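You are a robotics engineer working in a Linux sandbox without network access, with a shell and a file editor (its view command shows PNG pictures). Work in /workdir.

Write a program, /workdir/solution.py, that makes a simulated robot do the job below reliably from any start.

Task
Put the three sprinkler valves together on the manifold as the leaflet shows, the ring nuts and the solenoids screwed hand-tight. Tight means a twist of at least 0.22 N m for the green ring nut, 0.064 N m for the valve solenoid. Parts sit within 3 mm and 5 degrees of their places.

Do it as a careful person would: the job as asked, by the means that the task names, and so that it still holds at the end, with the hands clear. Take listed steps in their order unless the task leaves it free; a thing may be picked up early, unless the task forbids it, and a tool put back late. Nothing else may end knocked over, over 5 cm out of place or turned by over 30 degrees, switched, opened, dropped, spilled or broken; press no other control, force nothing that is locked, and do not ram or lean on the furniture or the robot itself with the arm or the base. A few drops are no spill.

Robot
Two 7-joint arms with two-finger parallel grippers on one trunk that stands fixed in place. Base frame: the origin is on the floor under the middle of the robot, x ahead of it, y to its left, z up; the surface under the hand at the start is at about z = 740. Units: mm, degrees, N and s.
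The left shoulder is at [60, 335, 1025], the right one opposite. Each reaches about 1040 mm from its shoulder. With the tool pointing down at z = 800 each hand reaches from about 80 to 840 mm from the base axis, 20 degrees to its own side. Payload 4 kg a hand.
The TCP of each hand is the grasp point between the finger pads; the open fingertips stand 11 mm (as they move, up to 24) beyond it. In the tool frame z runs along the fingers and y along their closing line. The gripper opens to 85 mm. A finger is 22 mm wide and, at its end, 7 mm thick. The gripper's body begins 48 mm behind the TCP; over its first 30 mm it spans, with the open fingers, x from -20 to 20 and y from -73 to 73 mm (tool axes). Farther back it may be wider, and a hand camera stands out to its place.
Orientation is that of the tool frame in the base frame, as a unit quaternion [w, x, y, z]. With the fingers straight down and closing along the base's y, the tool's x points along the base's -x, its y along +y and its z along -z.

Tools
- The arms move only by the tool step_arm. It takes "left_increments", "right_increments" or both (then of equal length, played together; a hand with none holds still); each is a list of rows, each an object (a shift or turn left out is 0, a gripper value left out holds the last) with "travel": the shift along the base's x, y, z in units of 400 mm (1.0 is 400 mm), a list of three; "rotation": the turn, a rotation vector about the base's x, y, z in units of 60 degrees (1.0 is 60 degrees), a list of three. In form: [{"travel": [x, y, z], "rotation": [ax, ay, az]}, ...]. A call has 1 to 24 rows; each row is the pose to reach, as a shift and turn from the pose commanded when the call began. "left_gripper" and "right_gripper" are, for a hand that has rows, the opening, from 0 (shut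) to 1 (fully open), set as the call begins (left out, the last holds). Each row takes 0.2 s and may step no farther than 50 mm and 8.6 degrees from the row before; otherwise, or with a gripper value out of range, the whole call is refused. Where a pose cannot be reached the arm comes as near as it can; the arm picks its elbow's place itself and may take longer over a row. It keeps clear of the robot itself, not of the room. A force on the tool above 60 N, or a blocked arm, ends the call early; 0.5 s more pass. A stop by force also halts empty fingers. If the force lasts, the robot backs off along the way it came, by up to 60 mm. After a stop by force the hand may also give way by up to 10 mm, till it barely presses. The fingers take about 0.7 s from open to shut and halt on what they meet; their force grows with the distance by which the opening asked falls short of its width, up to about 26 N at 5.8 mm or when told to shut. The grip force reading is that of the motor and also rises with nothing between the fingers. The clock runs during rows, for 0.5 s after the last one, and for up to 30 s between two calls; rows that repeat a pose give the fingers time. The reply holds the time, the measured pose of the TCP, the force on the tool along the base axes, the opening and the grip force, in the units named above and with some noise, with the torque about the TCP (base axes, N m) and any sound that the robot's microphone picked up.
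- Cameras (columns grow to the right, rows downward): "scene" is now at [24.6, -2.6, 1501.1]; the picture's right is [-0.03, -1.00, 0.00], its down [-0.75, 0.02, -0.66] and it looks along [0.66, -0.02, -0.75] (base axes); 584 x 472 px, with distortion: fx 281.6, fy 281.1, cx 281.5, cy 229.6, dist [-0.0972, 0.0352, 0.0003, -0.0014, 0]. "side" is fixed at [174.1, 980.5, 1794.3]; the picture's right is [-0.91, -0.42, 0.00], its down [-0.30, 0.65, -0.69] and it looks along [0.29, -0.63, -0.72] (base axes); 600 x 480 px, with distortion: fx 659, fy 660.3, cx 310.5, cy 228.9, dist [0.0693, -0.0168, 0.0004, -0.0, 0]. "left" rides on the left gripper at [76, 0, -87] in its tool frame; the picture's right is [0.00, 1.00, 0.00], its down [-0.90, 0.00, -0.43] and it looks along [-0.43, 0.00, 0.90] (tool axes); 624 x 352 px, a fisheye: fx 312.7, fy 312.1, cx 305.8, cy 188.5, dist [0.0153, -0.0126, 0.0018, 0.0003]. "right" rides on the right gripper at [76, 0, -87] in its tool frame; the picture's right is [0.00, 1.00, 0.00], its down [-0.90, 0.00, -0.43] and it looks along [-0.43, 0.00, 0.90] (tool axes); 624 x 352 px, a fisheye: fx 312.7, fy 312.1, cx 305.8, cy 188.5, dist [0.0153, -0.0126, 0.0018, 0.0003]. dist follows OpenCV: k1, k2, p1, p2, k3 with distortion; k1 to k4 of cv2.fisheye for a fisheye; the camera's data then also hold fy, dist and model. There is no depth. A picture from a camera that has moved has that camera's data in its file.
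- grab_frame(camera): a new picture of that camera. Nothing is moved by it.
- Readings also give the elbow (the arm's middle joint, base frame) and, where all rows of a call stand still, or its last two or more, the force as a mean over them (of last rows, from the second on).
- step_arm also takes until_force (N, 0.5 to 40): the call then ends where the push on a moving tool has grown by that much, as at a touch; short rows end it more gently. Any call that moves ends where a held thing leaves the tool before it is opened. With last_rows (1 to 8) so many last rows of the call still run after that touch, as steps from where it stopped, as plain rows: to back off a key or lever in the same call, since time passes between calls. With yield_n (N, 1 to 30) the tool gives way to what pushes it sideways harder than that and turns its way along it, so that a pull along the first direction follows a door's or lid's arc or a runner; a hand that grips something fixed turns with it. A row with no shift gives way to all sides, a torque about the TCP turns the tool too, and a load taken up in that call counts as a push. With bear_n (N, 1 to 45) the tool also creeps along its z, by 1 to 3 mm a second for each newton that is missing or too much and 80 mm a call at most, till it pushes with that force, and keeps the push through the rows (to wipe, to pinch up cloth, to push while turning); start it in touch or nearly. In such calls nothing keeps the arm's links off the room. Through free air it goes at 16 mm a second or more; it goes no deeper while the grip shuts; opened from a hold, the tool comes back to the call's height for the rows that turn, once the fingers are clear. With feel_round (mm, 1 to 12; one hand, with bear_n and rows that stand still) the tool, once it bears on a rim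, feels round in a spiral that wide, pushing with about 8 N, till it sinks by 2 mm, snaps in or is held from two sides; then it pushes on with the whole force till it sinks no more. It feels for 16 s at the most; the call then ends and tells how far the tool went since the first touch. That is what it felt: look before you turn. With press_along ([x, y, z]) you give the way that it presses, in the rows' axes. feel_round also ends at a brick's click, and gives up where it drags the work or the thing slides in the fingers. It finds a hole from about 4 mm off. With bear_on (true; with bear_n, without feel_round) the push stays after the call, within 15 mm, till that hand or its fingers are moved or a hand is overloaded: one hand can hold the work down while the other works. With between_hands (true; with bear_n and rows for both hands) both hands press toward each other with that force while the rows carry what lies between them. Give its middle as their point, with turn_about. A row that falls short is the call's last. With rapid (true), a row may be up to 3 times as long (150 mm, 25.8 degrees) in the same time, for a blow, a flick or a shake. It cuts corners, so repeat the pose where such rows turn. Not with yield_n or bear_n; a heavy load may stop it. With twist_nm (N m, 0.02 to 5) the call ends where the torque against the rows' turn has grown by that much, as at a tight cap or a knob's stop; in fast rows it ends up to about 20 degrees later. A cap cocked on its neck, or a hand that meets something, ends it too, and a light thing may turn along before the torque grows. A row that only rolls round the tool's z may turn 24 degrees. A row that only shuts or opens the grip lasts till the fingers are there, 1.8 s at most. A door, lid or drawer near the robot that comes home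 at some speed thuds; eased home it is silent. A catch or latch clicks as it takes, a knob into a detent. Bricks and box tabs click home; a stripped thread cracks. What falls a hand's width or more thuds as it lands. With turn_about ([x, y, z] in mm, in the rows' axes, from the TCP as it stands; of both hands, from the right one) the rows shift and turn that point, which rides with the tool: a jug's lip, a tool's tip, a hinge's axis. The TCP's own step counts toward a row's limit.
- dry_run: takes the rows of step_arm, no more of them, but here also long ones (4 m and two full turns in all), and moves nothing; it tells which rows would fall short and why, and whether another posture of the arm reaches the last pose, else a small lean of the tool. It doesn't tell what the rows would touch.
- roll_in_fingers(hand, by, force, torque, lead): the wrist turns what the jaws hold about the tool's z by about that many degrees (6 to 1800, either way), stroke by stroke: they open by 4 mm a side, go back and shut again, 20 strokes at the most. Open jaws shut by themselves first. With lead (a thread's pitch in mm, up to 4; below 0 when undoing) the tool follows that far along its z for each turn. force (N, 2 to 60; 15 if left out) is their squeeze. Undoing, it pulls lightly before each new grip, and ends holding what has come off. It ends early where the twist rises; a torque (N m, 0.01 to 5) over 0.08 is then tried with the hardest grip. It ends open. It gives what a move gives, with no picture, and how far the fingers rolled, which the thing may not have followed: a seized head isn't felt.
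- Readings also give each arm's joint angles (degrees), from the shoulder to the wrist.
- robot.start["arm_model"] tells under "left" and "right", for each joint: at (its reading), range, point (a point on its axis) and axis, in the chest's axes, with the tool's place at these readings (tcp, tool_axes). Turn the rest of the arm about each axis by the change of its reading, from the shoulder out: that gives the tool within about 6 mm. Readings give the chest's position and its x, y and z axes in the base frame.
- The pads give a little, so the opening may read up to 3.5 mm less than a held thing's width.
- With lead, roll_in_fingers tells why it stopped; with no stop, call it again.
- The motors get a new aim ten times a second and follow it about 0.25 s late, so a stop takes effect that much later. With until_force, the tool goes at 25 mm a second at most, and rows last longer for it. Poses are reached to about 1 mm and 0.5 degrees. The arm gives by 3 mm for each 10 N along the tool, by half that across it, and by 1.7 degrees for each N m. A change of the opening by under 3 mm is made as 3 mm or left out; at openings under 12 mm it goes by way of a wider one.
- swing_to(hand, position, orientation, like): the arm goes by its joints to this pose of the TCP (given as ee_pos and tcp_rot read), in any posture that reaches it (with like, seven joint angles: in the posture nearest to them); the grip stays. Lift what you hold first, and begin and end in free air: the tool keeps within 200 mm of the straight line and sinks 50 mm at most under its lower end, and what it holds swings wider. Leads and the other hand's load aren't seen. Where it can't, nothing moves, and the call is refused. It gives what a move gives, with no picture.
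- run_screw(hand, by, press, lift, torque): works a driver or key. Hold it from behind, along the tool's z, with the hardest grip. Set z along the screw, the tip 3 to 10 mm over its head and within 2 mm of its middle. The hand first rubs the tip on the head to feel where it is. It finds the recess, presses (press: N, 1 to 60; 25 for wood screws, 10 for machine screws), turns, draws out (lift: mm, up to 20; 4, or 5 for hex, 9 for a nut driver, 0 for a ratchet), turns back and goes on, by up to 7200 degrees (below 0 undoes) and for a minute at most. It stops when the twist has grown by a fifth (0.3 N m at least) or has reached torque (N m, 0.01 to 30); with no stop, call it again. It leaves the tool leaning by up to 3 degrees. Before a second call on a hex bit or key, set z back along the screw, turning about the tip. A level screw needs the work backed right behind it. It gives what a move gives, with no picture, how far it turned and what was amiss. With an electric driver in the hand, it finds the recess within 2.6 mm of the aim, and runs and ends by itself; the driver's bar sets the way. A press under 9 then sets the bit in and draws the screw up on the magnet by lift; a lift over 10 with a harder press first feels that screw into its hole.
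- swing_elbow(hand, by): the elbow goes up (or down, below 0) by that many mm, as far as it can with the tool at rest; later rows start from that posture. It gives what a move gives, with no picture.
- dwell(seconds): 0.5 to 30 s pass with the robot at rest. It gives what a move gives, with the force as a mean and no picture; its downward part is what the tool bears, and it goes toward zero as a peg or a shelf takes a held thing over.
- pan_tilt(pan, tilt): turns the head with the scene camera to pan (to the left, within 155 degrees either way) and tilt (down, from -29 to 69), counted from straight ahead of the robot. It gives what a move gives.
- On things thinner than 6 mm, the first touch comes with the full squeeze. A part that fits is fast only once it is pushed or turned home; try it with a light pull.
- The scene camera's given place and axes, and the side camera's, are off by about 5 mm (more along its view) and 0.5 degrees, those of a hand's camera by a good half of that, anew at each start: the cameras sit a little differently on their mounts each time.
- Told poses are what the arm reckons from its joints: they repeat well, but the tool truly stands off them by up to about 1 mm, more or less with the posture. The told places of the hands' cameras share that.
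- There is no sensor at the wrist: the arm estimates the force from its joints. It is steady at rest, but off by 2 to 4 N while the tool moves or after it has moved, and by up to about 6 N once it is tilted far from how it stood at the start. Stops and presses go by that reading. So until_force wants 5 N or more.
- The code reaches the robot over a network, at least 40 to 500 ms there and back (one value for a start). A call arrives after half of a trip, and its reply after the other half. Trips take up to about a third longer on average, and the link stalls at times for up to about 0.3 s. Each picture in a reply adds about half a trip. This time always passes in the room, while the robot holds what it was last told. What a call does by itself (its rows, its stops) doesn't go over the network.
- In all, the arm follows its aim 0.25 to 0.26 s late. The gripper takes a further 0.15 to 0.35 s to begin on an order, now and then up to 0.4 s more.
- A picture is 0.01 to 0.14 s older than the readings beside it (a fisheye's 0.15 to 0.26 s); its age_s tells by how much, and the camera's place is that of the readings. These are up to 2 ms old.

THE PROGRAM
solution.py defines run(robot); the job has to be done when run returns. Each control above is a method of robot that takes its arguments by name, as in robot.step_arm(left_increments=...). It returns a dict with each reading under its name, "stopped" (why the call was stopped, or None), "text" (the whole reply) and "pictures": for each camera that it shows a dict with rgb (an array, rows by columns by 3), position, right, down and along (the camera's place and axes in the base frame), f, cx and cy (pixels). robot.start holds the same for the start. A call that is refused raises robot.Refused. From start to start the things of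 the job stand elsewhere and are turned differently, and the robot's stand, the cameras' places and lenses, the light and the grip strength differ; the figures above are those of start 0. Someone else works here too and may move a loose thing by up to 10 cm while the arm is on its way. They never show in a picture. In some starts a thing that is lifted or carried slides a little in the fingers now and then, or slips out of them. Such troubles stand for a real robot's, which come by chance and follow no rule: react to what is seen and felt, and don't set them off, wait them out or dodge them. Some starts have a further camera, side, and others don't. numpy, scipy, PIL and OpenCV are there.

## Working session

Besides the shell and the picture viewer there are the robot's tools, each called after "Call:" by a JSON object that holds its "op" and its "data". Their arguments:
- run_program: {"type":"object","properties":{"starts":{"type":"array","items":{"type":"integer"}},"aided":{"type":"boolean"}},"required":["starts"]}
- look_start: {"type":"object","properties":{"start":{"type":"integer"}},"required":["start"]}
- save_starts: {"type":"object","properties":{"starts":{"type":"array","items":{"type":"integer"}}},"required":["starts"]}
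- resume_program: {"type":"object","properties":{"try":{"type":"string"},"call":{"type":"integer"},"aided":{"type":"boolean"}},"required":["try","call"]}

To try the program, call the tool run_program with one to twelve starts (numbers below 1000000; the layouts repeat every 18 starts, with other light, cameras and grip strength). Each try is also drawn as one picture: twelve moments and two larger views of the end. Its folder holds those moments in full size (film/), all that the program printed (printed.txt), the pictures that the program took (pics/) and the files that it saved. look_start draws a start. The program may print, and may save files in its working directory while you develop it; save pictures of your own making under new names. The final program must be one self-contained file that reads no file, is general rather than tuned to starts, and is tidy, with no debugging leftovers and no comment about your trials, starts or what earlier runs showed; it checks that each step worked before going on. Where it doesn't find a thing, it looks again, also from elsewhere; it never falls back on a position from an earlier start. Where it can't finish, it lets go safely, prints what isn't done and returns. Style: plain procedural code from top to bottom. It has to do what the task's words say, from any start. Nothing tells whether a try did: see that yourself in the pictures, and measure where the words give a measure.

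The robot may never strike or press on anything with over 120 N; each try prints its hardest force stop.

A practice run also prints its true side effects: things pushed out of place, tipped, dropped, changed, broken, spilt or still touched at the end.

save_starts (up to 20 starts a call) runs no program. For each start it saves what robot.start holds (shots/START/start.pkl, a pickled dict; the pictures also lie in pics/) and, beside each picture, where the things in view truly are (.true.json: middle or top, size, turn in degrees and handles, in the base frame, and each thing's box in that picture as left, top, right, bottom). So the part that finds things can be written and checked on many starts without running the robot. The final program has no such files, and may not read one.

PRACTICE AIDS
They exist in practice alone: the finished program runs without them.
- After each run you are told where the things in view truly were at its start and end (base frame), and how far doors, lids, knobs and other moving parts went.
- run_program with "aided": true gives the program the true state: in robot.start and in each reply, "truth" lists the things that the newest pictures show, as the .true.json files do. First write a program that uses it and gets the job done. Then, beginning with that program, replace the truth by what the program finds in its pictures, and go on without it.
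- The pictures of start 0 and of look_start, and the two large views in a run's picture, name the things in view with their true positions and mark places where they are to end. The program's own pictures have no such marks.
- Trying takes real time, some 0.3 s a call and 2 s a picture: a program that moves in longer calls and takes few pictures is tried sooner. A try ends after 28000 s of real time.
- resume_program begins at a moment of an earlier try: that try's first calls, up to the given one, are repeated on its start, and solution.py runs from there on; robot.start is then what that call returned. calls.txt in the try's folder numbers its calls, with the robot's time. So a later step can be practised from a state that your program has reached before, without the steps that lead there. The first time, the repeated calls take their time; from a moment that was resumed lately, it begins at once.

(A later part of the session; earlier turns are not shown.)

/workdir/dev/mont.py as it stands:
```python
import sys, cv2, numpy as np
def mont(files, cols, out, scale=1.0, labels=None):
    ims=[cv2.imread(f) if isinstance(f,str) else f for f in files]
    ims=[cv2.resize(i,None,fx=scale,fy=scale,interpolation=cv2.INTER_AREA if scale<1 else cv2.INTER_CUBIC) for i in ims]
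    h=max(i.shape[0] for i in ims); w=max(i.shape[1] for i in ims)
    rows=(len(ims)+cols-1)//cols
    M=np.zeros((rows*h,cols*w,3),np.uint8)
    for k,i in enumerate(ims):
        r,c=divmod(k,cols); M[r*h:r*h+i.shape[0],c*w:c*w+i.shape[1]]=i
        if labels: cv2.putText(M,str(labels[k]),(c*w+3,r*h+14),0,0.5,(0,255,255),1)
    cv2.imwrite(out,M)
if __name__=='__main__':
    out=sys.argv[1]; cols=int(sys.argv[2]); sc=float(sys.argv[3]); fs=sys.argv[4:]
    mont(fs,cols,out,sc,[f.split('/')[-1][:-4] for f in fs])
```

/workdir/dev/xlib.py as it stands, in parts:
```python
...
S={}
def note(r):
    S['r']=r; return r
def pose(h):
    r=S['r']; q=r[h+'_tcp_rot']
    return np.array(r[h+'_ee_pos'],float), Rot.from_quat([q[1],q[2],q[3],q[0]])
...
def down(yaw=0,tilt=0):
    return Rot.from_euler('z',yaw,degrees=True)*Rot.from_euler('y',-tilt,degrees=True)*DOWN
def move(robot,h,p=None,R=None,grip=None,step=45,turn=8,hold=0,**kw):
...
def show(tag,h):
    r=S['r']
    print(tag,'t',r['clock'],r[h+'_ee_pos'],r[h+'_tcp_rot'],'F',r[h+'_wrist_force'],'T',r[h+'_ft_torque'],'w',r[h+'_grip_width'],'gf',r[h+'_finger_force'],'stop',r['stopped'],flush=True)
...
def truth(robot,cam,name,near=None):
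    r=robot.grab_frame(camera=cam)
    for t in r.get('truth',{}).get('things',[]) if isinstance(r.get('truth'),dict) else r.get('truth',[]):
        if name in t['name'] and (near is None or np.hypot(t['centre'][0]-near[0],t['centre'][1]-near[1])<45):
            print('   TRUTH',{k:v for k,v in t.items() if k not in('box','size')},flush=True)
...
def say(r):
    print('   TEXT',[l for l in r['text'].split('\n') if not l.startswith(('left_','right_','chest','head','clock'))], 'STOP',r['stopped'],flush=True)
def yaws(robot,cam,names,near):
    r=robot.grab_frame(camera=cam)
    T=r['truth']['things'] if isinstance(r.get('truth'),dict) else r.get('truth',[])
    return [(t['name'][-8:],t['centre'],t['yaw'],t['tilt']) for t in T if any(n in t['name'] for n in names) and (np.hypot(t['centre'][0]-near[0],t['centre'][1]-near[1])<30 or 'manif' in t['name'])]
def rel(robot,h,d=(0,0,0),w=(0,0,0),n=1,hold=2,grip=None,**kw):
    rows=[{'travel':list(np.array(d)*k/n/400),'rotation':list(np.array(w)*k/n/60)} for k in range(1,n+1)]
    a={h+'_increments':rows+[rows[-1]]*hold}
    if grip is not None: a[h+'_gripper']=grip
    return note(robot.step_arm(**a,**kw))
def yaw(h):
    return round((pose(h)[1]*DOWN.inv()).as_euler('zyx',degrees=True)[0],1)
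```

View /workdir/dev/m1.png

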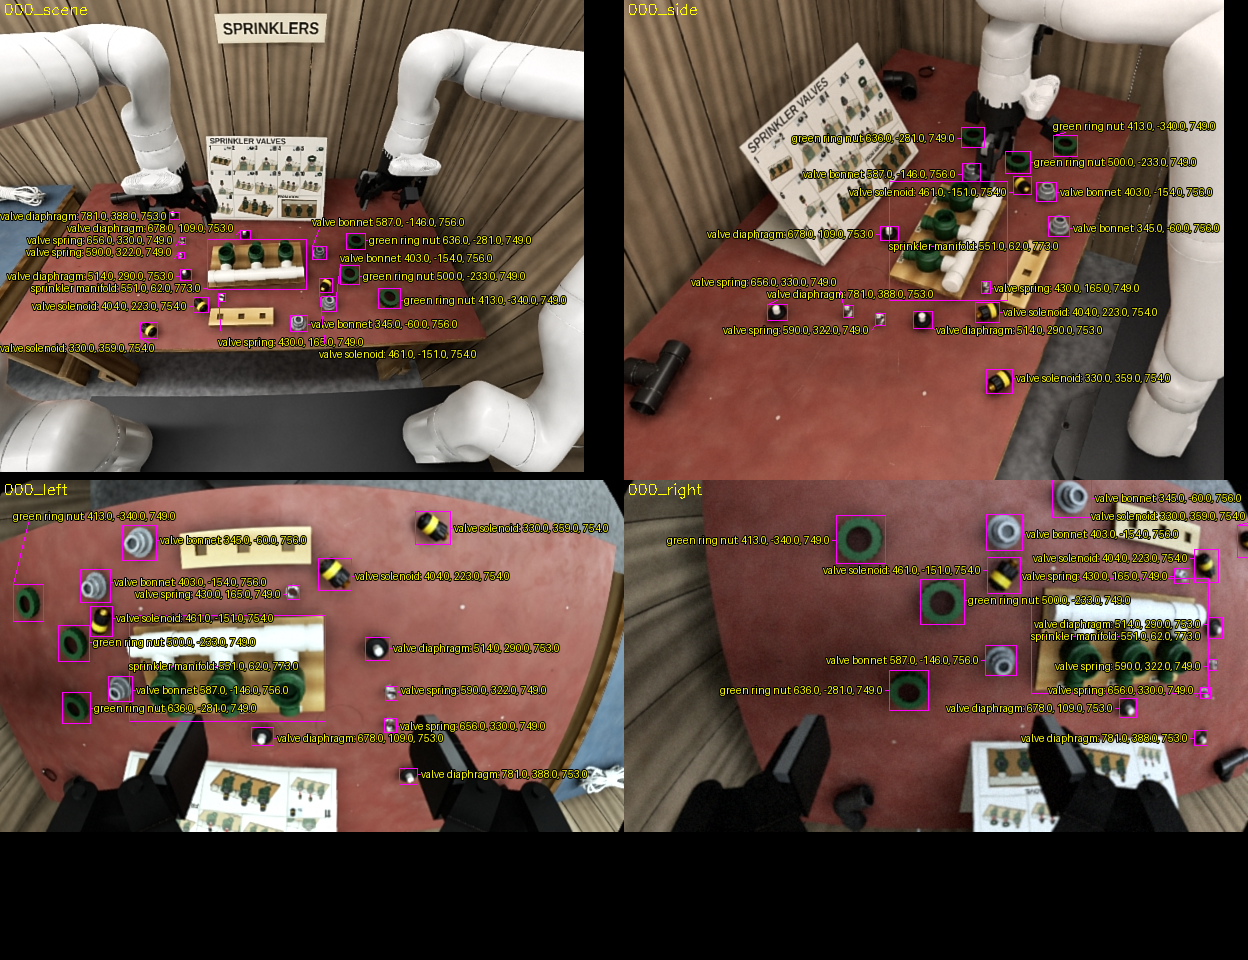

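```bash
cd /workdir; cat > dev/e8.py <<'EOF'
def run(robot):
    note(robot.start); note(robot.dwell(seconds=0.5))
    h='right'; V=np.array([568.3,-33])
    show('start',h); print(S['r']['right_joint angles'],S['r']['left_ee_pos'])
    az=-34; u=np.array([np.cos(np.radians(az)),np.sin(np.radians(az)),0])
    C=np.array([461,-151,754.]); G=C-5*u
    R=down(az,30); z=R.apply([0,0,1])
    q=down(az).as_quat()
    r=note(robot.swing_to(hand=h,position=list(G+[0,0,170]),orientation=[q[3],*q[:3]],like=[-30,29,0,90,0,60,110])); show('swing',h); print(r['right_joint angles'],r['right_elbow'])
    move(robot,h,G+[0,0,70],down(az),grip=0.6,hold=2); truth(robot,h,'solenoid',C)
    move(robot,h,G-16.5*z+[0,0,50],R,hold=2); truth(robot,h,'solenoid',C)
    move(robot,h,G-16.5*z,R,step=15,hold=2); show('at',h); truth(robot,h,'solenoid',C)
    rel(robot,h,grip=0,hold=3); show('grip',h); truth(robot,h,'solenoid',C)
    move(robot,h,G+[0,0,120],R,hold=2); show('lift',h); truth(robot,h,'solenoid')
    R2=down(-90,-60); z2=R2.apply([0,0,1]); H=np.array([365,40,758.])
    move(robot,h,H+[0,0,130]-16.5*z2,R2,hold=2); show('over',h); say(S['r']); print(S['r']['right_joint angles'],S['r']['right_elbow'])
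    move(robot,h,H+[0,0,45]-16.5*z2,R2,hold=2); show('over2',h); truth(robot,h,'solenoid',H)
    robot.grab_frame(camera='scene'); robot.grab_frame(camera='side')
EOF
cat dev/xlib.py dev/e8.py > solution.py
```

```text
(no output)
```

Call:
{"op": "resume_program", "data": {"try": "runs/007_start0", "call": 89, "aided": true}}

```text
start 0: the program ran to its end; ended at 251 s after 17 calls; force stops 0; side effects: valve solenoid is still touched; picture: runs/011_start0/film.png
truly, at the start (base frame, mm): sprinkler manifold middle [551.0, 62.0, 773.0], turned 92.0 degrees; valve diaphragm middle [514.0, 290.0, 753.0], turned -30.0 degrees; valve spring middle [590.0, 322.0, 749.0], turned -148.0 degrees; valve bonnet middle [345.0, -60.0, 756.0], turned -176.0 degrees; valve diaphragm middle [781.0, 388.0, 753.0], turned 146.0 degrees; valve spring middle [430.0, 165.0, 749.0], turned 166.0 degrees; valve bonnet middle [403.0, -154.0, 756.0], turned -100.0 degrees; valve diaphragm middle [678.0, 109.0, 753.0], turned -14.0 degrees; valve spring middle [656.0, 330.0, 749.0], turned 119.0 degrees; valve bonnet middle [587.0, -146.0, 756.0], turned 110.0 degrees; green ring nut middle [500.0, -233.0, 749.0], turned 78.0 degrees; valve solenoid middle [461.0, -151.0, 754.0], turned -124.0 degrees; green ring nut middle [413.0, -340.0, 749.0], turned 122.0 degrees; valve solenoid middle [404.0, 223.0, 754.0], turned -44.0 degrees; green ring nut middle [636.0, -281.0, 749.0], turned -90.0 degrees; valve solenoid middle [330.0, 359.0, 754.0], turned -30.0 degrees
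truly, at the end (base frame, mm): sprinkler manifold middle [552.0, 62.0, 773.0], turned 91.0 degrees; valve bonnet middle [568.0, -33.0, 816.0], turned -177.0 degrees; valve diaphragm middle [781.0, 388.0, 753.0], turned 146.0 degrees; valve spring middle [430.0, 165.0, 749.0], turned 166.0 degrees; valve bonnet middle [403.0, -154.0, 756.0], turned -100.0 degrees; valve diaphragm middle [678.0, 109.0, 753.0], turned -14.0 degrees; valve spring middle [656.0, 330.0, 749.0], turned 119.0 degrees; valve bonnet middle [587.0, -146.0, 756.0], turned 110.0 degrees; green ring nut middle [568.0, -33.0, 805.0], turned -111.0 degrees; valve solenoid middle [364.0, 41.0, 796.0], turned -155.0 degrees; green ring nut middle [413.0, -340.0, 749.0], turned 122.0 degrees; valve solenoid middle [404.0, 223.0, 754.0], turned -44.0 degrees; green ring nut middle [636.0, -281.0, 749.0], turned -90.0 degrees; valve solenoid middle [330.0, 359.0, 754.0], turned -30.0 degrees; solenoid holder middle [365.0, 100.0, 749.0], turned -90.0 degrees
start t 227.9 [568.2, -32.1, 900.0] [0.002, 0.5, 0.866, -0.001] F [0.6, -1.6, -1.5] T [0.2, 0.04, -0.13] w 74.1 gf 0.0 stop None
[16.6, 48.3, -29.6, 65.7, 23.1, 71.5, 74.9] [450.9, 299.1, 949.8]
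swing t 230.4 [457.2, -148.6, 923.9] [0.001, 0.293, 0.956, 0.001] F [0.8, 0.4, -0.7] T [0.02, 0.2, -0.06] w 74.1 gf 0.0 stop None
[1.3, 28.6, -33.8, 98.4, 18.3, 58.3, 104.4] [258.0, -331.9, 1396.2]
   TRUTH {'name': 'valve solenoid', 'centre': [461.0, -151.0, 754.0], 'yaw': -124.0, 'tilt': 90, 'foot_top_z': [735.0, 773.0]}
   TRUTH {'name': 'valve solenoid', 'centre': [461.0, -151.0, 754.0], 'yaw': -124.0, 'tilt': 90, 'foot_top_z': [735.0, 773.0]}
at t 237.7 [449.3, -143.2, 768.0] [0.248, 0.281, 0.924, -0.077] F [0.6, 1.0, 1.1] T [0.07, 0.09, 0.1] w 50.8 gf 0.1 stop None
   TRUTH {'name': 'valve solenoid', 'centre': [461.0, -151.0, 754.0], 'yaw': -124.0, 'tilt': 90, 'foot_top_z': [735.0, 773.0]}
grip t 240.4 [449.4, -143.4, 768.4] [0.247, 0.282, 0.924, -0.074] F [0.3, 0.6, 0.6] T [0.0, -0.02, 0.09] w 27.6 gf 26.1 stop None
   TRUTH {'name': 'valve solenoid', 'centre': [461.0, -151.0, 754.0], 'yaw': -124.0, 'tilt': 90, 'foot_top_z': [735.0, 773.0]}
lift t 242.8 [456.9, -148.2, 873.2] [0.248, 0.284, 0.923, -0.077] F [-0.2, 0.4, 0.1] T [-0.13, 0.0, 0.14] w 27.6 gf 25.4 stop None
   TRUTH {'name': 'valve solenoid', 'centre': [468.0, -157.0, 859.0], 'yaw': -124.0, 'tilt': 90, 'foot_top_z': [840.0, 877.0]}
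   TRUTH {'name': 'valve solenoid', 'centre': [404.0, 223.0, 754.0], 'yaw': -44.0, 'tilt': 90, 'foot_top_z': [736.0, 772.0]}
   TRUTH {'name': 'valve solenoid', 'centre': [330.0, 359.0, 754.0], 'yaw': -30.0, 'tilt': 90, 'foot_top_z': [736.0, 772.0]}
   TRUTH {'name': 'solenoid holder', 'centre': [365.0, 100.0, 749.0], 'yaw': -90.0, 'tilt': 0, 'foot_top_z': [740.0, 758.0]}
over t 247.3 [365.2, 25.3, 896.4] [-0.352, 0.612, 0.612, 0.355] F [-1.1, -2.1, -2.6] T [0.31, 0.07, -0.29] w 27.6 gf 25.9 stop None
   TEXT ["right joints allow a turn about the tool's z of: [340.0, -180.0]"] STOP None
[-28.8, 68.8, -73.4, 130.0, -42.2, -7.3, 122.6] [397.0, -527.0, 1181.8]
over2 t 249.0 [365.0, 26.3, 810.9] [-0.355, 0.613, 0.612, 0.353] F [-1.7, -2.8, -2.9] T [0.22, 0.04, -0.29] w 27.6 gf 25.8 stop None
   TRUTH {'name': 'valve solenoid', 'centre': [364.0, 41.0, 796.0], 'yaw': -155.0, 'tilt': 180, 'foot_top_z': [773.0, 820.0]}
```

```bash
cd /workdir; ls runs/011_start0/pics | grep png | tail -12; python3 dev/mont.py dev/m1.png 2 1.0 $(ls runs/011_start0/pics/*.png | tail -8)
```

```text
116_right.png
120_right.png
123_right.png
125_right.png
127_right.png
129_right.png
133_right.png
134_scene.png
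135_side.png
```

View /workdir/dev/m1.png

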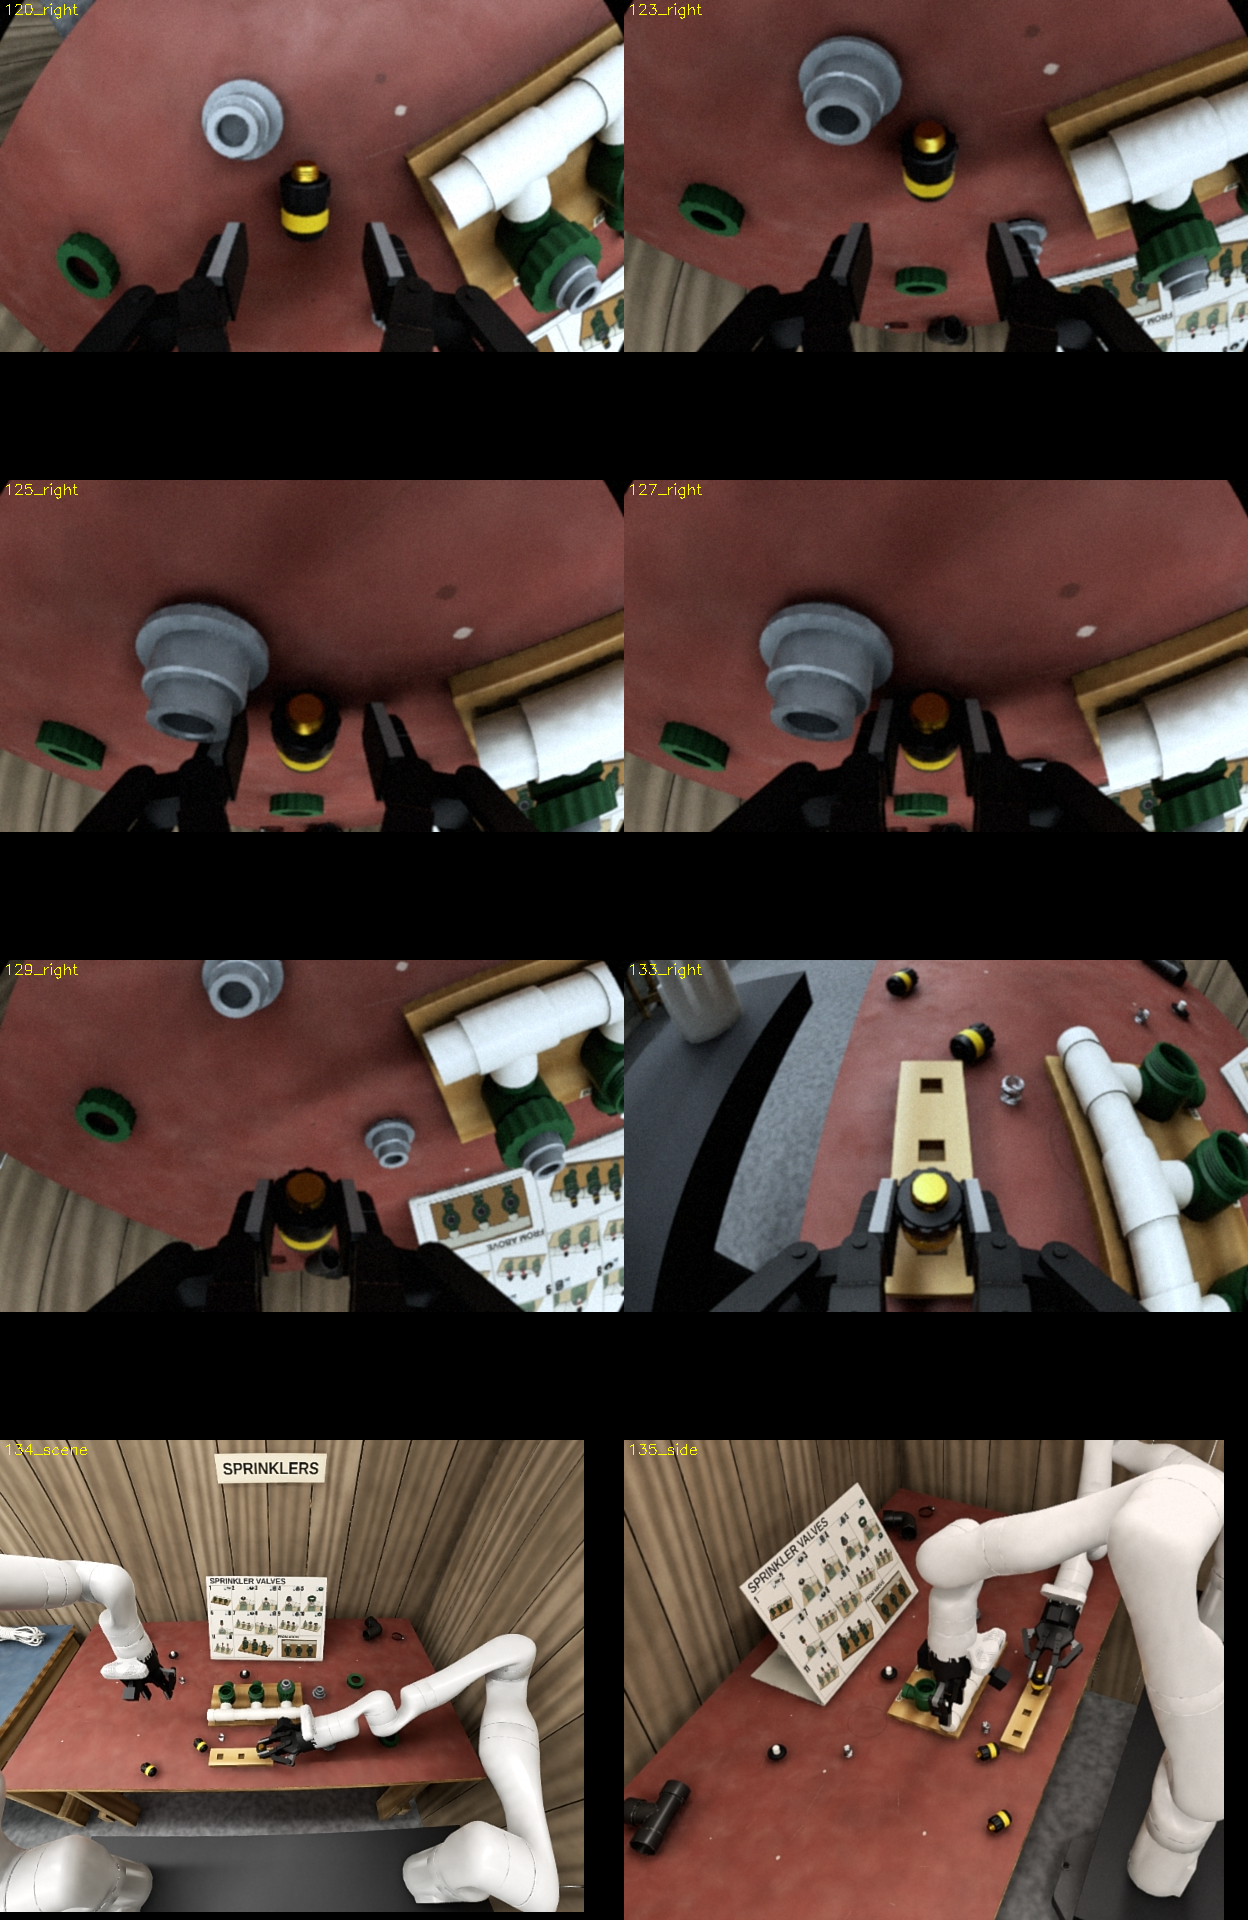

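```bash
cd /workdir; cat > dev/e8.py <<'EOF'
def run(robot):
    note(robot.start); note(robot.dwell(seconds=0.5))
    h='right'; V=np.array([568.3,-33])
    az=146; u=np.array([np.cos(np.radians(az)),np.sin(np.radians(az)),0])
    C=np.array([461,-151,754.]); G=C-5*u
    R=down(az,25); z=R.apply([0,0,1])
    q=down(az).as_quat()
    r=note(robot.swing_to(hand=h,position=list(G+[0,0,170]),orientation=[q[3],*q[:3]],like=[-30,29,0,90,0,60,-60])); show('swing',h); print(r['right_joint angles'],r['right_elbow'])
    move(robot,h,G+[0,0,70],down(az),grip=0.6,hold=2); truth(robot,h,'solenoid',C)
    move(robot,h,G+[0,0,45],down(az),grip=0.6,hold=2); truth(robot,h,'solenoid',C)
    move(robot,h,G-16*z+[0,0,50],R,hold=2)
    move(robot,h,G-16*z,R,step=15,hold=2); show('at',h); truth(robot,h,'solenoid',C)
    rel(robot,h,grip=0,hold=3); show('grip',h); truth(robot,h,'solenoid',C)
    move(robot,h,G+[0,0,120],R,hold=2); show('lift',h)
    move(robot,h,G+[0,0,140],down(-150,0))
    R2=down(-90,-65); z2=R2.apply([0,0,1]); H=np.array([365,40,758.])
    move(robot,h,H+[0,0,130]-16*z2,R2,hold=2); show('over',h); say(S['r']); print(S['r']['right_joint angles'],S['r']['right_elbow'])
    move(robot,h,H+[0,0,40]-16*z2,R2,hold=2); show('over2',h); truth(robot,h,'solenoid',H)
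    robot.grab_frame(camera='side')
    move(robot,h,H+[0,0,12]-16*z2,R2,step=3,until_force=6); show('down',h); say(S['r']); truth(robot,h,'solenoid',H)
    rel(robot,h,grip=0.55,hold=3); show('open',h); truth(robot,h,'solenoid',H)
    rel(robot,h,d=(0,-20,60),n=3)
    move(robot,h,H+[0,0,90],down(-90),hold=2); truth(robot,h,'solenoid',H)
    move(robot,h,H+[0,0,65],down(-90),hold=2); truth(robot,h,'solenoid',H)
    move(robot,h,H+[0,0,32],down(-90),step=15,hold=2); show('at',h); truth(robot,h,'solenoid',H)
    rel(robot,h,grip=0,hold=3); show('grip',h); truth(robot,h,'solenoid',H)
    move(robot,h,H+[0,0,160],down(-90),hold=2); show('up',h); truth(robot,h,'solenoid',H)
    move(robot,h,[*V,900],down(-90),hold=2); show('over',h); truth(robot,h,'solenoid',V)
    move(robot,h,[*V,882],down(-90),hold=2); show('over',h); truth(robot,h,'solenoid',V)
    move(robot,h,[*V,855],down(-90),step=2,until_force=6); show('down',h); say(S['r']); truth(robot,h,'solenoid',V)
    for k in range(6):
        r=note(robot.roll_in_fingers(hand=h,by=240,force=15,torque=0.15,lead=1.5)); show('roll',h); say(r); truth(robot,h,'solenoid',V)
        if 'twist' in r['text']: break
EOF
cat dev/xlib.py dev/e8.py > solution.py
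```

```text
(no output)
```

Call:
{"op": "resume_program", "data": {"try": "runs/007_start0", "call": 89, "aided": true}}

```text
start 0: the program ran to its end; ended at 361 s after 44 calls; force stops 0; side effects: none; picture: runs/012_start0/film.png
truly, at the start (base frame, mm): sprinkler manifold middle [551.0, 62.0, 773.0], turned 92.0 degrees; valve diaphragm middle [514.0, 290.0, 753.0], turned -30.0 degrees; valve spring middle [590.0, 322.0, 749.0], turned -148.0 degrees; valve bonnet middle [345.0, -60.0, 756.0], turned -176.0 degrees; valve diaphragm middle [781.0, 388.0, 753.0], turned 146.0 degrees; valve spring middle [430.0, 165.0, 749.0], turned 166.0 degrees; valve bonnet middle [403.0, -154.0, 756.0], turned -100.0 degrees; valve diaphragm middle [678.0, 109.0, 753.0], turned -14.0 degrees; valve spring middle [656.0, 330.0, 749.0], turned 119.0 degrees; valve bonnet middle [587.0, -146.0, 756.0], turned 110.0 degrees; green ring nut middle [500.0, -233.0, 749.0], turned 78.0 degrees; valve solenoid middle [461.0, -151.0, 754.0], turned -124.0 degrees; green ring nut middle [413.0, -340.0, 749.0], turned 122.0 degrees; valve solenoid middle [404.0, 223.0, 754.0], turned -44.0 degrees; green ring nut middle [636.0, -281.0, 749.0], turned -90.0 degrees; valve solenoid middle [330.0, 359.0, 754.0], turned -30.0 degrees
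truly, at the end (base frame, mm): sprinkler manifold middle [551.0, 63.0, 773.0], turned 90.0 degrees; valve bonnet middle [567.0, -32.0, 816.0], turned -177.0 degrees; valve diaphragm middle [781.0, 388.0, 753.0], turned 146.0 degrees; valve spring middle [430.0, 165.0, 749.0], turned 166.0 degrees; valve bonnet middle [403.0, -154.0, 756.0], turned -100.0 degrees; valve diaphragm middle [678.0, 109.0, 753.0], turned -14.0 degrees; valve spring middle [656.0, 330.0, 749.0], turned 119.0 degrees; valve bonnet middle [587.0, -146.0, 756.0], turned 110.0 degrees; green ring nut middle [566.0, -32.0, 805.0], turned -111.0 degrees; valve solenoid middle [567.0, -32.0, 849.0], turned -22.0 degrees; green ring nut middle [413.0, -340.0, 749.0], turned 122.0 degrees; valve solenoid middle [404.0, 223.0, 754.0], turned -44.0 degrees; green ring nut middle [636.0, -281.0, 749.0], turned -90.0 degrees; valve solenoid middle [330.0, 359.0, 754.0], turned -30.0 degrees; solenoid holder middle [365.0, 100.0, 749.0], turned -90.0 degrees; leaflet middle [848.0, 28.0, 873.0], turned -93.0 degrees
: [364.0, 40.0, 902.0], 'yaw': -25.0, 'tilt': 0, 'foot_top_z': [879.0, 926.0]}
over t 283.6 [568.5, -33.2, 899.7] [0.002, 0.707, 0.707, -0.001] F [0.3, -0.2, -1.1] T [0.1, 0.01, -0.05] w 27.6 gf 26.2 stop None
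   TRUTH {'name': 'valve solenoid', 'centre': [568.0, -32.0, 883.0], 'yaw': -25.0, 'tilt': 0, 'foot_top_z': [860.0, 907.0]}
over t 285.7 [568.7, -33.2, 882.1] [-0.005, 0.707, 0.707, 0.0] F [0.7, -0.3, -1.3] T [-0.02, 0.07, 0.01] w 27.6 gf 26.1 stop None
   TRUTH {'name': 'valve solenoid', 'centre': [568.0, -32.0, 866.0], 'yaw': -25.0, 'tilt': 1, 'foot_top_z': [842.0, 889.0]}
down t 289.0 [568.6, -33.1, 868.9] [-0.001, 0.707, 0.707, 0.003] F [0.7, 0.3, 0.9] T [-0.07, 0.06, -0.01] w 27.6 gf 24.9 stop stopped in row 10 (right hand): the force on the tool changed by as much as was asked; the commanded pose now lies on the row's line, as far along as the tool got
   TEXT ["right joints allow a turn about the tool's z of: [260.0, -150.0]", "stopped in row 10 (right hand): the force on the tool changed by as much as was asked; the commanded pose now lies on the row's line, as far along as the tool got"] STOP stopped in row 10 (right hand): the force on the tool changed by as much as was asked; the commanded pose now lies on the row's line, as far along as the tool got
   TRUTH {'name': 'valve solenoid', 'centre': [568.0, -33.0, 853.0], 'yaw': -25.0, 'tilt': 0, 'foot_top_z': [829.0, 876.0]}
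roll t 300.2 [568.6, -32.6, 867.8] [0.001, -0.256, 0.967, 0.0] F [0.1, -0.2, 0.5] T [0.01, 0.0, 0.03] w 41.5 gf 0.0 stop None
   TEXT ['fingers rolled: 240.0', 'strokes: 2'] STOP None
   TRUTH {'name': 'valve solenoid', 'centre': [568.0, -33.0, 851.0], 'yaw': 94.0, 'tilt': 0, 'foot_top_z': [828.0, 875.0]}
roll t 331.0 [568.1, -32.2, 866.6] [0.001, 0.965, -0.262, 0.002] F [0.8, -1.7, -0.5] T [0.2, 0.08, 0.09] w 41.5 gf 0.0 stop None
   TEXT ['fingers rolled: 240.0', 'strokes: 3'] STOP None
   TRUTH {'name': 'valve solenoid', 'centre': [568.0, -32.0, 850.0], 'yaw': -146.0, 'tilt': 0, 'foot_top_z': [826.0, 873.0]}
roll t 360.7 [567.1, -32.7, 865.4] [0.002, 0.966, -0.26, 0.001] F [0.8, -1.0, -0.2] T [0.13, 0.11, 0.03] w 41.5 gf 0.0 stop the twist at the wrist rose to the torque asked for
   TEXT ['fingers rolled: 203.0', 'strokes: 4', 'stopped: the twist at the wrist rose to the torque asked for'] STOP the twist at the wrist rose to the torque asked for
   TRUTH {'name': 'valve solenoid', 'centre': [567.0, -32.0, 849.0], 'yaw': -22.0, 'tilt': 0, 'foot_top_z': [825.0, 872.0]}
```

```bash
cd /workdir; head -30 runs/012_start0/printed.txt | cut -c1-260; ls runs/012_start0/pics | grep png | tail -22 | tr '\n' ' '; python3 - <<'EOF'
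import sys,glob,cv2
sys.path.insert(0,'dev')
from mont import mont
fs=sorted(glob.glob('runs/012_start0/pics/*_right.png'))[-18:]
ims=[cv2.imread(f)[60:352,170:460] for f in fs]
mont(ims,6,'dev/m1.png',1.0,[f.split('/')[-1][:3] for f in fs])
EOF
```

```text
swing t 236.4 [465.5, -153.6, 923.8] [-0.002, 0.956, -0.293, -0.001] F [1.0, -0.3, -0.7] T [0.13, 0.21, -0.09] w 74.1 gf 0.2 stop None
[2.5, 28.7, -30.3, 97.2, 16.2, 58.5, -72.3] [258.9, -327.0, 1396.0]
   TRUTH {'name': 'valve solenoid', 'centre': [461.0, -151.0, 754.0], 'yaw': -124.0, 'tilt': 90, 'foot_top_z': [735.0, 773.0]}
   TRUTH {'name': 'valve solenoid', 'centre': [461.0, -151.0, 754.0], 'yaw': -124.0, 'tilt': 90, 'foot_top_z': [735.0, 773.0]}
at t 245.0 [470.1, -157.8, 767.7] [-0.064, 0.934, -0.283, -0.209] F [0.8, -0.6, -0.1] T [-0.02, 0.17, -0.03] w 50.8 gf 0.0 stop None
   TRUTH {'name': 'valve solenoid', 'centre': [461.0, -151.0, 754.0], 'yaw': -124.0, 'tilt': 90, 'foot_top_z': [735.0, 773.0]}
grip t 247.9 [470.2, -157.8, 767.9] [-0.064, 0.934, -0.283, -0.208] F [0.7, -0.7, 0.3] T [-0.03, 0.15, -0.03] w 27.6 gf 25.3 stop None
   TRUTH {'name': 'valve solenoid', 'centre': [461.0, -152.0, 754.0], 'yaw': -124.0, 'tilt': 90, 'foot_top_z': [735.0, 773.0]}
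lift t 250.5 [465.0, -153.7, 874.1] [-0.064, 0.934, -0.283, -0.208] F [0.9, -0.9, -2.3] T [0.11, 0.37, -0.17] w 27.6 gf 25.8 stop None
over t 256.7 [364.5, 25.4, 894.8] [-0.382, 0.596, 0.596, 0.378] F [-1.6, -2.3, -3.3] T [0.18, 0.2, -0.31] w 27.6 gf 25.5 stop None
   TEXT ["right joints allow a turn about the tool's z of: [340.0, -180.0]"] STOP None
[-25.4, 62.1, -58.5, 130.5, 68.7, -16.5, 13.8] [390.0, -495.9, 1227.0]
over2 t 258.6 [364.9, 25.4, 803.9] [-0.378, 0.596, 0.599, 0.379] F [-1.4, -1.6, -2.6] T [0.0, 0.06, -0.36] w 27.6 gf 25.9 stop None
   TRUTH {'name': 'valve solenoid', 'centre': [364.0, 40.0, 794.0], 'yaw': -24.0, 'tilt': 1, 'foot_top_z': [770.0, 817.0]}
down t 262.7 [364.8, 25.9, 783.9] [-0.379, 0.596, 0.595, 0.383] F [-1.3, -1.5, -2.1] T [0.14, 0.06, -0.16] w 27.6 gf 25.5 stop stopped in row 10 (right hand): the force on the tool changed by as much as was asked; the commanded pose now lies on the row's line,
   TEXT ["right joints allow a turn about the tool's z of: [360.0, -160.0]", "stopped in row 10 (right hand): the force on the tool changed by as much as was asked; the commanded pose now lies on the row's line, as far along as the tool got"] STOP stopped in r
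   TRUTH {'name': 'valve solenoid', 'centre': [364.0, 40.0, 774.0], 'yaw': -25.0, 'tilt': 0, 'foot_top_z': [750.0, 797.0]}
open t 265.5 [364.8, 25.8, 783.9] [-0.379, 0.596, 0.595, 0.383] F [-1.2, -1.4, -2.0] T [0.15, 0.08, -0.12] w 46.5 gf 0.2 stop None
   TRUTH {'name': 'valve solenoid', 'centre': [364.0, 40.0, 773.0], 'yaw': -25.0, 'tilt': 0, 'foot_top_z': [750.0, 797.0]}
   TRUTH {'name': 'valve solenoid', 'centre': [364.0, 40.0, 773.0], 'yaw': -25.0, 'tilt': 0, 'foot_top_z': [750.0, 797.0]}
   TRUTH {'name': 'valve solenoid', 'centre': [364.0, 40.0, 773.0], 'yaw': -25.0, 'tilt': 0, 'foot_top_z': [750.0, 797.0]}
at t 275.6 [365.1, 40.1, 789.3] [-0.001, 0.707, 0.707, 0.002] F [-0.2, 0.1, -0.1] T [-0.06, 0.02, 0.04] w 46.5 gf 0.1 stop None
   TRUTH {'name': 'valve solenoid', 'centre': [364.0, 40.0, 773.0], 'yaw': -25.0, 'tilt': 0, 'foot_top_z': [750.0, 797.0]}
grip t 278.4 [365.5, 40.1, 789.7] [0.001, 0.707, 0.707, 0.0] F [0.4, 0.5, -0.1] T [0.0, 0.06, 0.05] w 27.6 gf 26.0 stop None
   TRUTH {'name': 'valve solenoid', 'centre': [365.0, 40.0, 774.0], 'yaw': -25.0, 'tilt': 0, 'foot_top_z': [750.0, 797.0]}
up t 280.8 [364.4, 40.3, 918.4] [0.001, 0.707, 0.707, 0.0] F [-0.5, 0.5, -2.4] T [-0.05, -0.05, -0.01] w 27.6 gf 25.5 stop None
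   TRUTH {'name': 'valve solenoid', 'centre': [364.0, 40.0, 902.0], 'yaw': -25.0, 'tilt': 0, 'foot_top_z': [879.0, 926.0]}
over t 283.6 [568.5, -33.2, 899.7] [0.002, 0.707, 0.707, -0.001] F [0.3, -0.2, -1.1] T [0.1, 0.01, -0.05] w 27.6 gf 26.2 stop None
   TRUTH {'name': 'valve solenoid', 'centre': [568.0, -32.0, 883.0], 'yaw': -25.0, 'tilt': 0, 'foot_top_z': [860.0, 907.0]}
over t 285.7 [568.7, -33.2, 882.1] [-0.005, 0.707, 0.707, 0.0] F [0.7, -0.3, -1.3] T [-0.02, 0.07, 0.01] w 27.6 gf 26.1 stop None
116_right.png 121_right.png 123_right.png 126_right.png 128_right.png 134_right.png 135_side.png 137_right.png 140_right.png 143_right.png 145_right.png 147_right.png 149_right.png 152_right.png 154_right.png 156_right.png 158_right.png 161_right.png 164_right.png 167_right.png 
```

View /workdir/dev/m1.png

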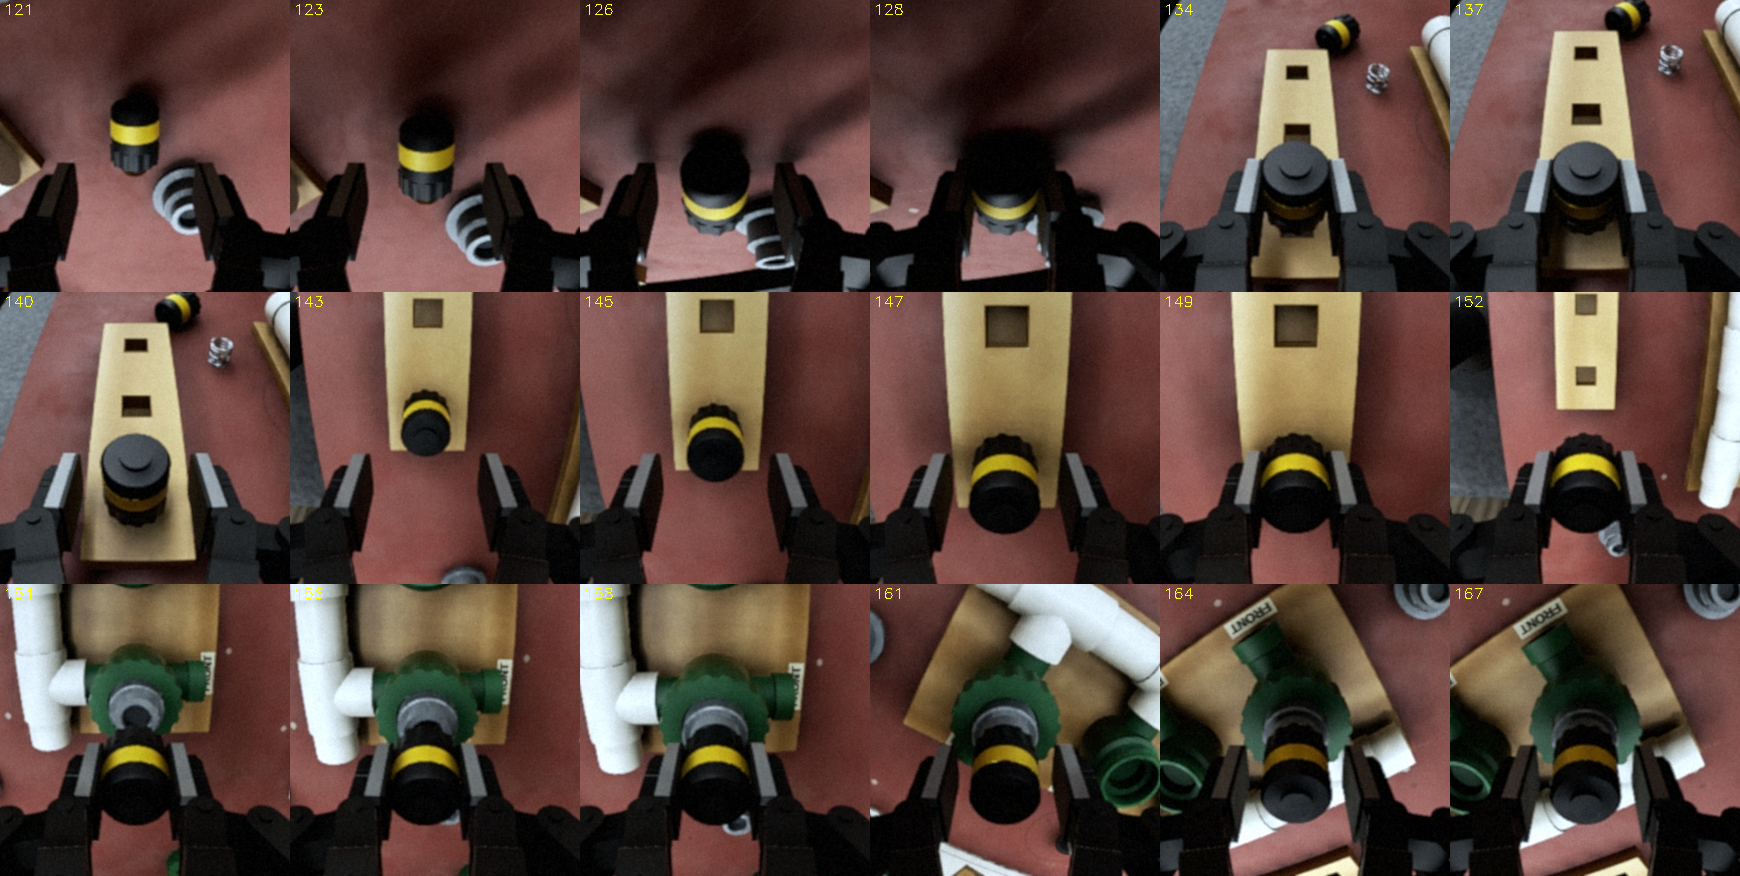

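```bash
cd /workdir; tail -5 runs/012_start0/calls.txt | cut -c1-200; cat > dev/e9.py <<'EOF'
def run(robot):
    note(robot.start); note(robot.dwell(seconds=0.5))
    h='right'; V=[568,-33]
    def log(tag,pic=True):
        r=S['r']; y=yaws(robot,h,['solenoid','nut','manif'],V) if pic else []
        print(tag,yaw(h),r[h+'_ee_pos'][2],'Fz',r[h+'_wrist_force'][2],'Tz',r[h+'_ft_torque'][2],r[h+'_grip_width'],[(t[0][-3:],t[2],t[1][2]) for t in y],[l[:60] for l in r['text'].split('\n') if not l.startswith(('left','right','chest','head','clock'))],flush=True)
    log('start'); print(S['r']['right_joint angles'])
    rel(robot,h,w=(0,0,60),n=8)
    for t in (0.15,0.2,0.3,0.4,0.5,0.7):
        rel(robot,h,grip=0,hold=4); log('grip',False)
        rel(robot,h,n=1,hold=3,bear_n=12); log('bear',False)
        rel(robot,h,w=(0,0,-15),n=15,hold=0,twist_nm=t,bear_n=12); log(f'cw {t}')
        rel(robot,h,grip=0.5,hold=3); move(robot,h,[*pose(h)[0][:2],866]); rel(robot,h,w=(0,0,3)); rel(robot,h,w=(0,0,-3))
EOF
cat dev/xlib.py dev/e9.py > solution.py
```

```text
129 300.6 s grab_frame
130 331.0 s roll_in_fingers
131 331.4 s grab_frame
132 360.7 s roll_in_fingers
133 361.1 s grab_frame
```

Call:
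{"op": "resume_program", "data": {"try": "runs/012_start0", "call": 132, "aided": true}}

```text
start 0: the program ran to its end; ended at 453 s after 51 calls; force stops 0; side effects: none; picture: runs/013_start0/film.png
truly, at the start (base frame, mm): sprinkler manifold middle [551.0, 62.0, 773.0], turned 92.0 degrees; valve diaphragm middle [514.0, 290.0, 753.0], turned -30.0 degrees; valve spring middle [590.0, 322.0, 749.0], turned -148.0 degrees; valve bonnet middle [345.0, -60.0, 756.0], turned -176.0 degrees; valve diaphragm middle [781.0, 388.0, 753.0], turned 146.0 degrees; valve spring middle [430.0, 165.0, 749.0], turned 166.0 degrees; valve bonnet middle [403.0, -154.0, 756.0], turned -100.0 degrees; valve diaphragm middle [678.0, 109.0, 753.0], turned -14.0 degrees; valve spring middle [656.0, 330.0, 749.0], turned 119.0 degrees; valve bonnet middle [587.0, -146.0, 756.0], turned 110.0 degrees; green ring nut middle [500.0, -233.0, 749.0], turned 78.0 degrees; valve solenoid middle [461.0, -151.0, 754.0], turned -124.0 degrees; green ring nut middle [413.0, -340.0, 749.0], turned 122.0 degrees; valve solenoid middle [404.0, 223.0, 754.0], turned -44.0 degrees; green ring nut middle [636.0, -281.0, 749.0], turned -90.0 degrees; valve solenoid middle [330.0, 359.0, 754.0], turned -30.0 degrees
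truly, at the end (base frame, mm): sprinkler manifold middle [551.0, 63.0, 773.0], turned 90.0 degrees; valve bonnet middle [567.0, -32.0, 816.0], turned -178.0 degrees; valve diaphragm middle [781.0, 388.0, 753.0], turned 146.0 degrees; valve spring middle [430.0, 165.0, 749.0], turned 166.0 degrees; valve bonnet middle [403.0, -154.0, 756.0], turned -100.0 degrees; valve diaphragm middle [678.0, 109.0, 753.0], turned -14.0 degrees; valve spring middle [656.0, 330.0, 749.0], turned 119.0 degrees; valve bonnet middle [587.0, -146.0, 756.0], turned 110.0 degrees; green ring nut middle [566.0, -32.0, 805.0], turned -111.0 degrees; valve solenoid middle [567.0, -32.0, 849.0], turned -26.0 degrees; green ring nut middle [413.0, -340.0, 749.0], turned 122.0 degrees; valve solenoid middle [404.0, 223.0, 754.0], turned -44.0 degrees; green ring nut middle [636.0, -281.0, 749.0], turned -90.0 degrees; valve solenoid middle [330.0, 359.0, 754.0], turned -30.0 degrees; solenoid holder middle [365.0, 100.0, 749.0], turned -90.0 degrees; leaflet middle [848.0, 28.0, 873.0], turned -93.0 degrees
start 149.9 865.4 Fz -0.1 Tz 0.03 41.5 [('old', 90.0, 773.0), ('nut', -111.0, 805.0), ('oid', -22.0, 849.0)] []
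[32.3, 46.6, 3.8, 69.6, -2.7, 64.0, -58.6]
grip -150.5 865.2 Fz 0.3 Tz 0.02 27.6 [] []
bear -150.3 865.2 Fz 12.3 Tz 0.02 27.6 [] []
cw 0.15 -152.5 865.2 Fz 0.0 Tz 0.11 27.6 [('old', 90.0, 773.0), ('nut', -111.0, 805.0), ('oid', -24.0, 849.0)] ['stopped in row 3 (right hand): the torque grew by the amount']
grip -152.5 865.8 Fz -0.9 Tz 0.0 27.6 [] []
bear -152.3 865.8 Fz 12.8 Tz 0.01 27.6 [] []
cw 0.2 -154.1 865.8 Fz -0.8 Tz 0.11 27.6 [('old', 90.0, 773.0), ('nut', -111.0, 805.0), ('oid', -25.0, 849.0)] ['stopped in row 3 (right hand): the torque grew by the amount']
grip -154.0 865.7 Fz 0.3 Tz 0.07 27.6 [] []
bear -154.0 865.7 Fz 12.2 Tz 0.08 27.6 [] []
cw 0.3 -154.3 865.7 Fz 0.6 Tz 0.02 27.6 [('old', 90.0, 773.0), ('nut', -111.0, 805.0), ('oid', -25.0, 849.0)] ['stopped in row 3 (right hand): the torque grew by the amount']
grip -154.3 865.8 Fz -0.2 Tz 0.02 27.6 [] []
bear -154.3 865.7 Fz 13.1 Tz 0.01 27.6 [] []
cw 0.4 -168.8 864.5 Fz 11.8 Tz 0.23 27.6 [('old', 90.0, 773.0), ('nut', -111.0, 805.0), ('oid', -26.0, 849.0)] []
grip -169.2 857.0 Fz 0.0 Tz 0.01 27.6 [] []
bear -169.2 857.0 Fz 13.2 Tz 0.01 27.6 [] []
cw 0.5 176.6 856.2 Fz 10.8 Tz 0.38 27.9 [('old', 90.0, 773.0), ('nut', -111.0, 805.0), ('oid', -26.0, 849.0)] []
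grip 175.6 857.9 Fz -0.7 Tz -0.03 27.9 [] []
bear 175.6 857.8 Fz 12.8 Tz -0.03 27.9 [] []
cw 0.7 161.4 856.5 Fz 11.6 Tz 0.42 27.6 [('old', 90.0, 773.0), ('nut', -111.0, 805.0), ('oid', -26.0, 849.0)] []
```

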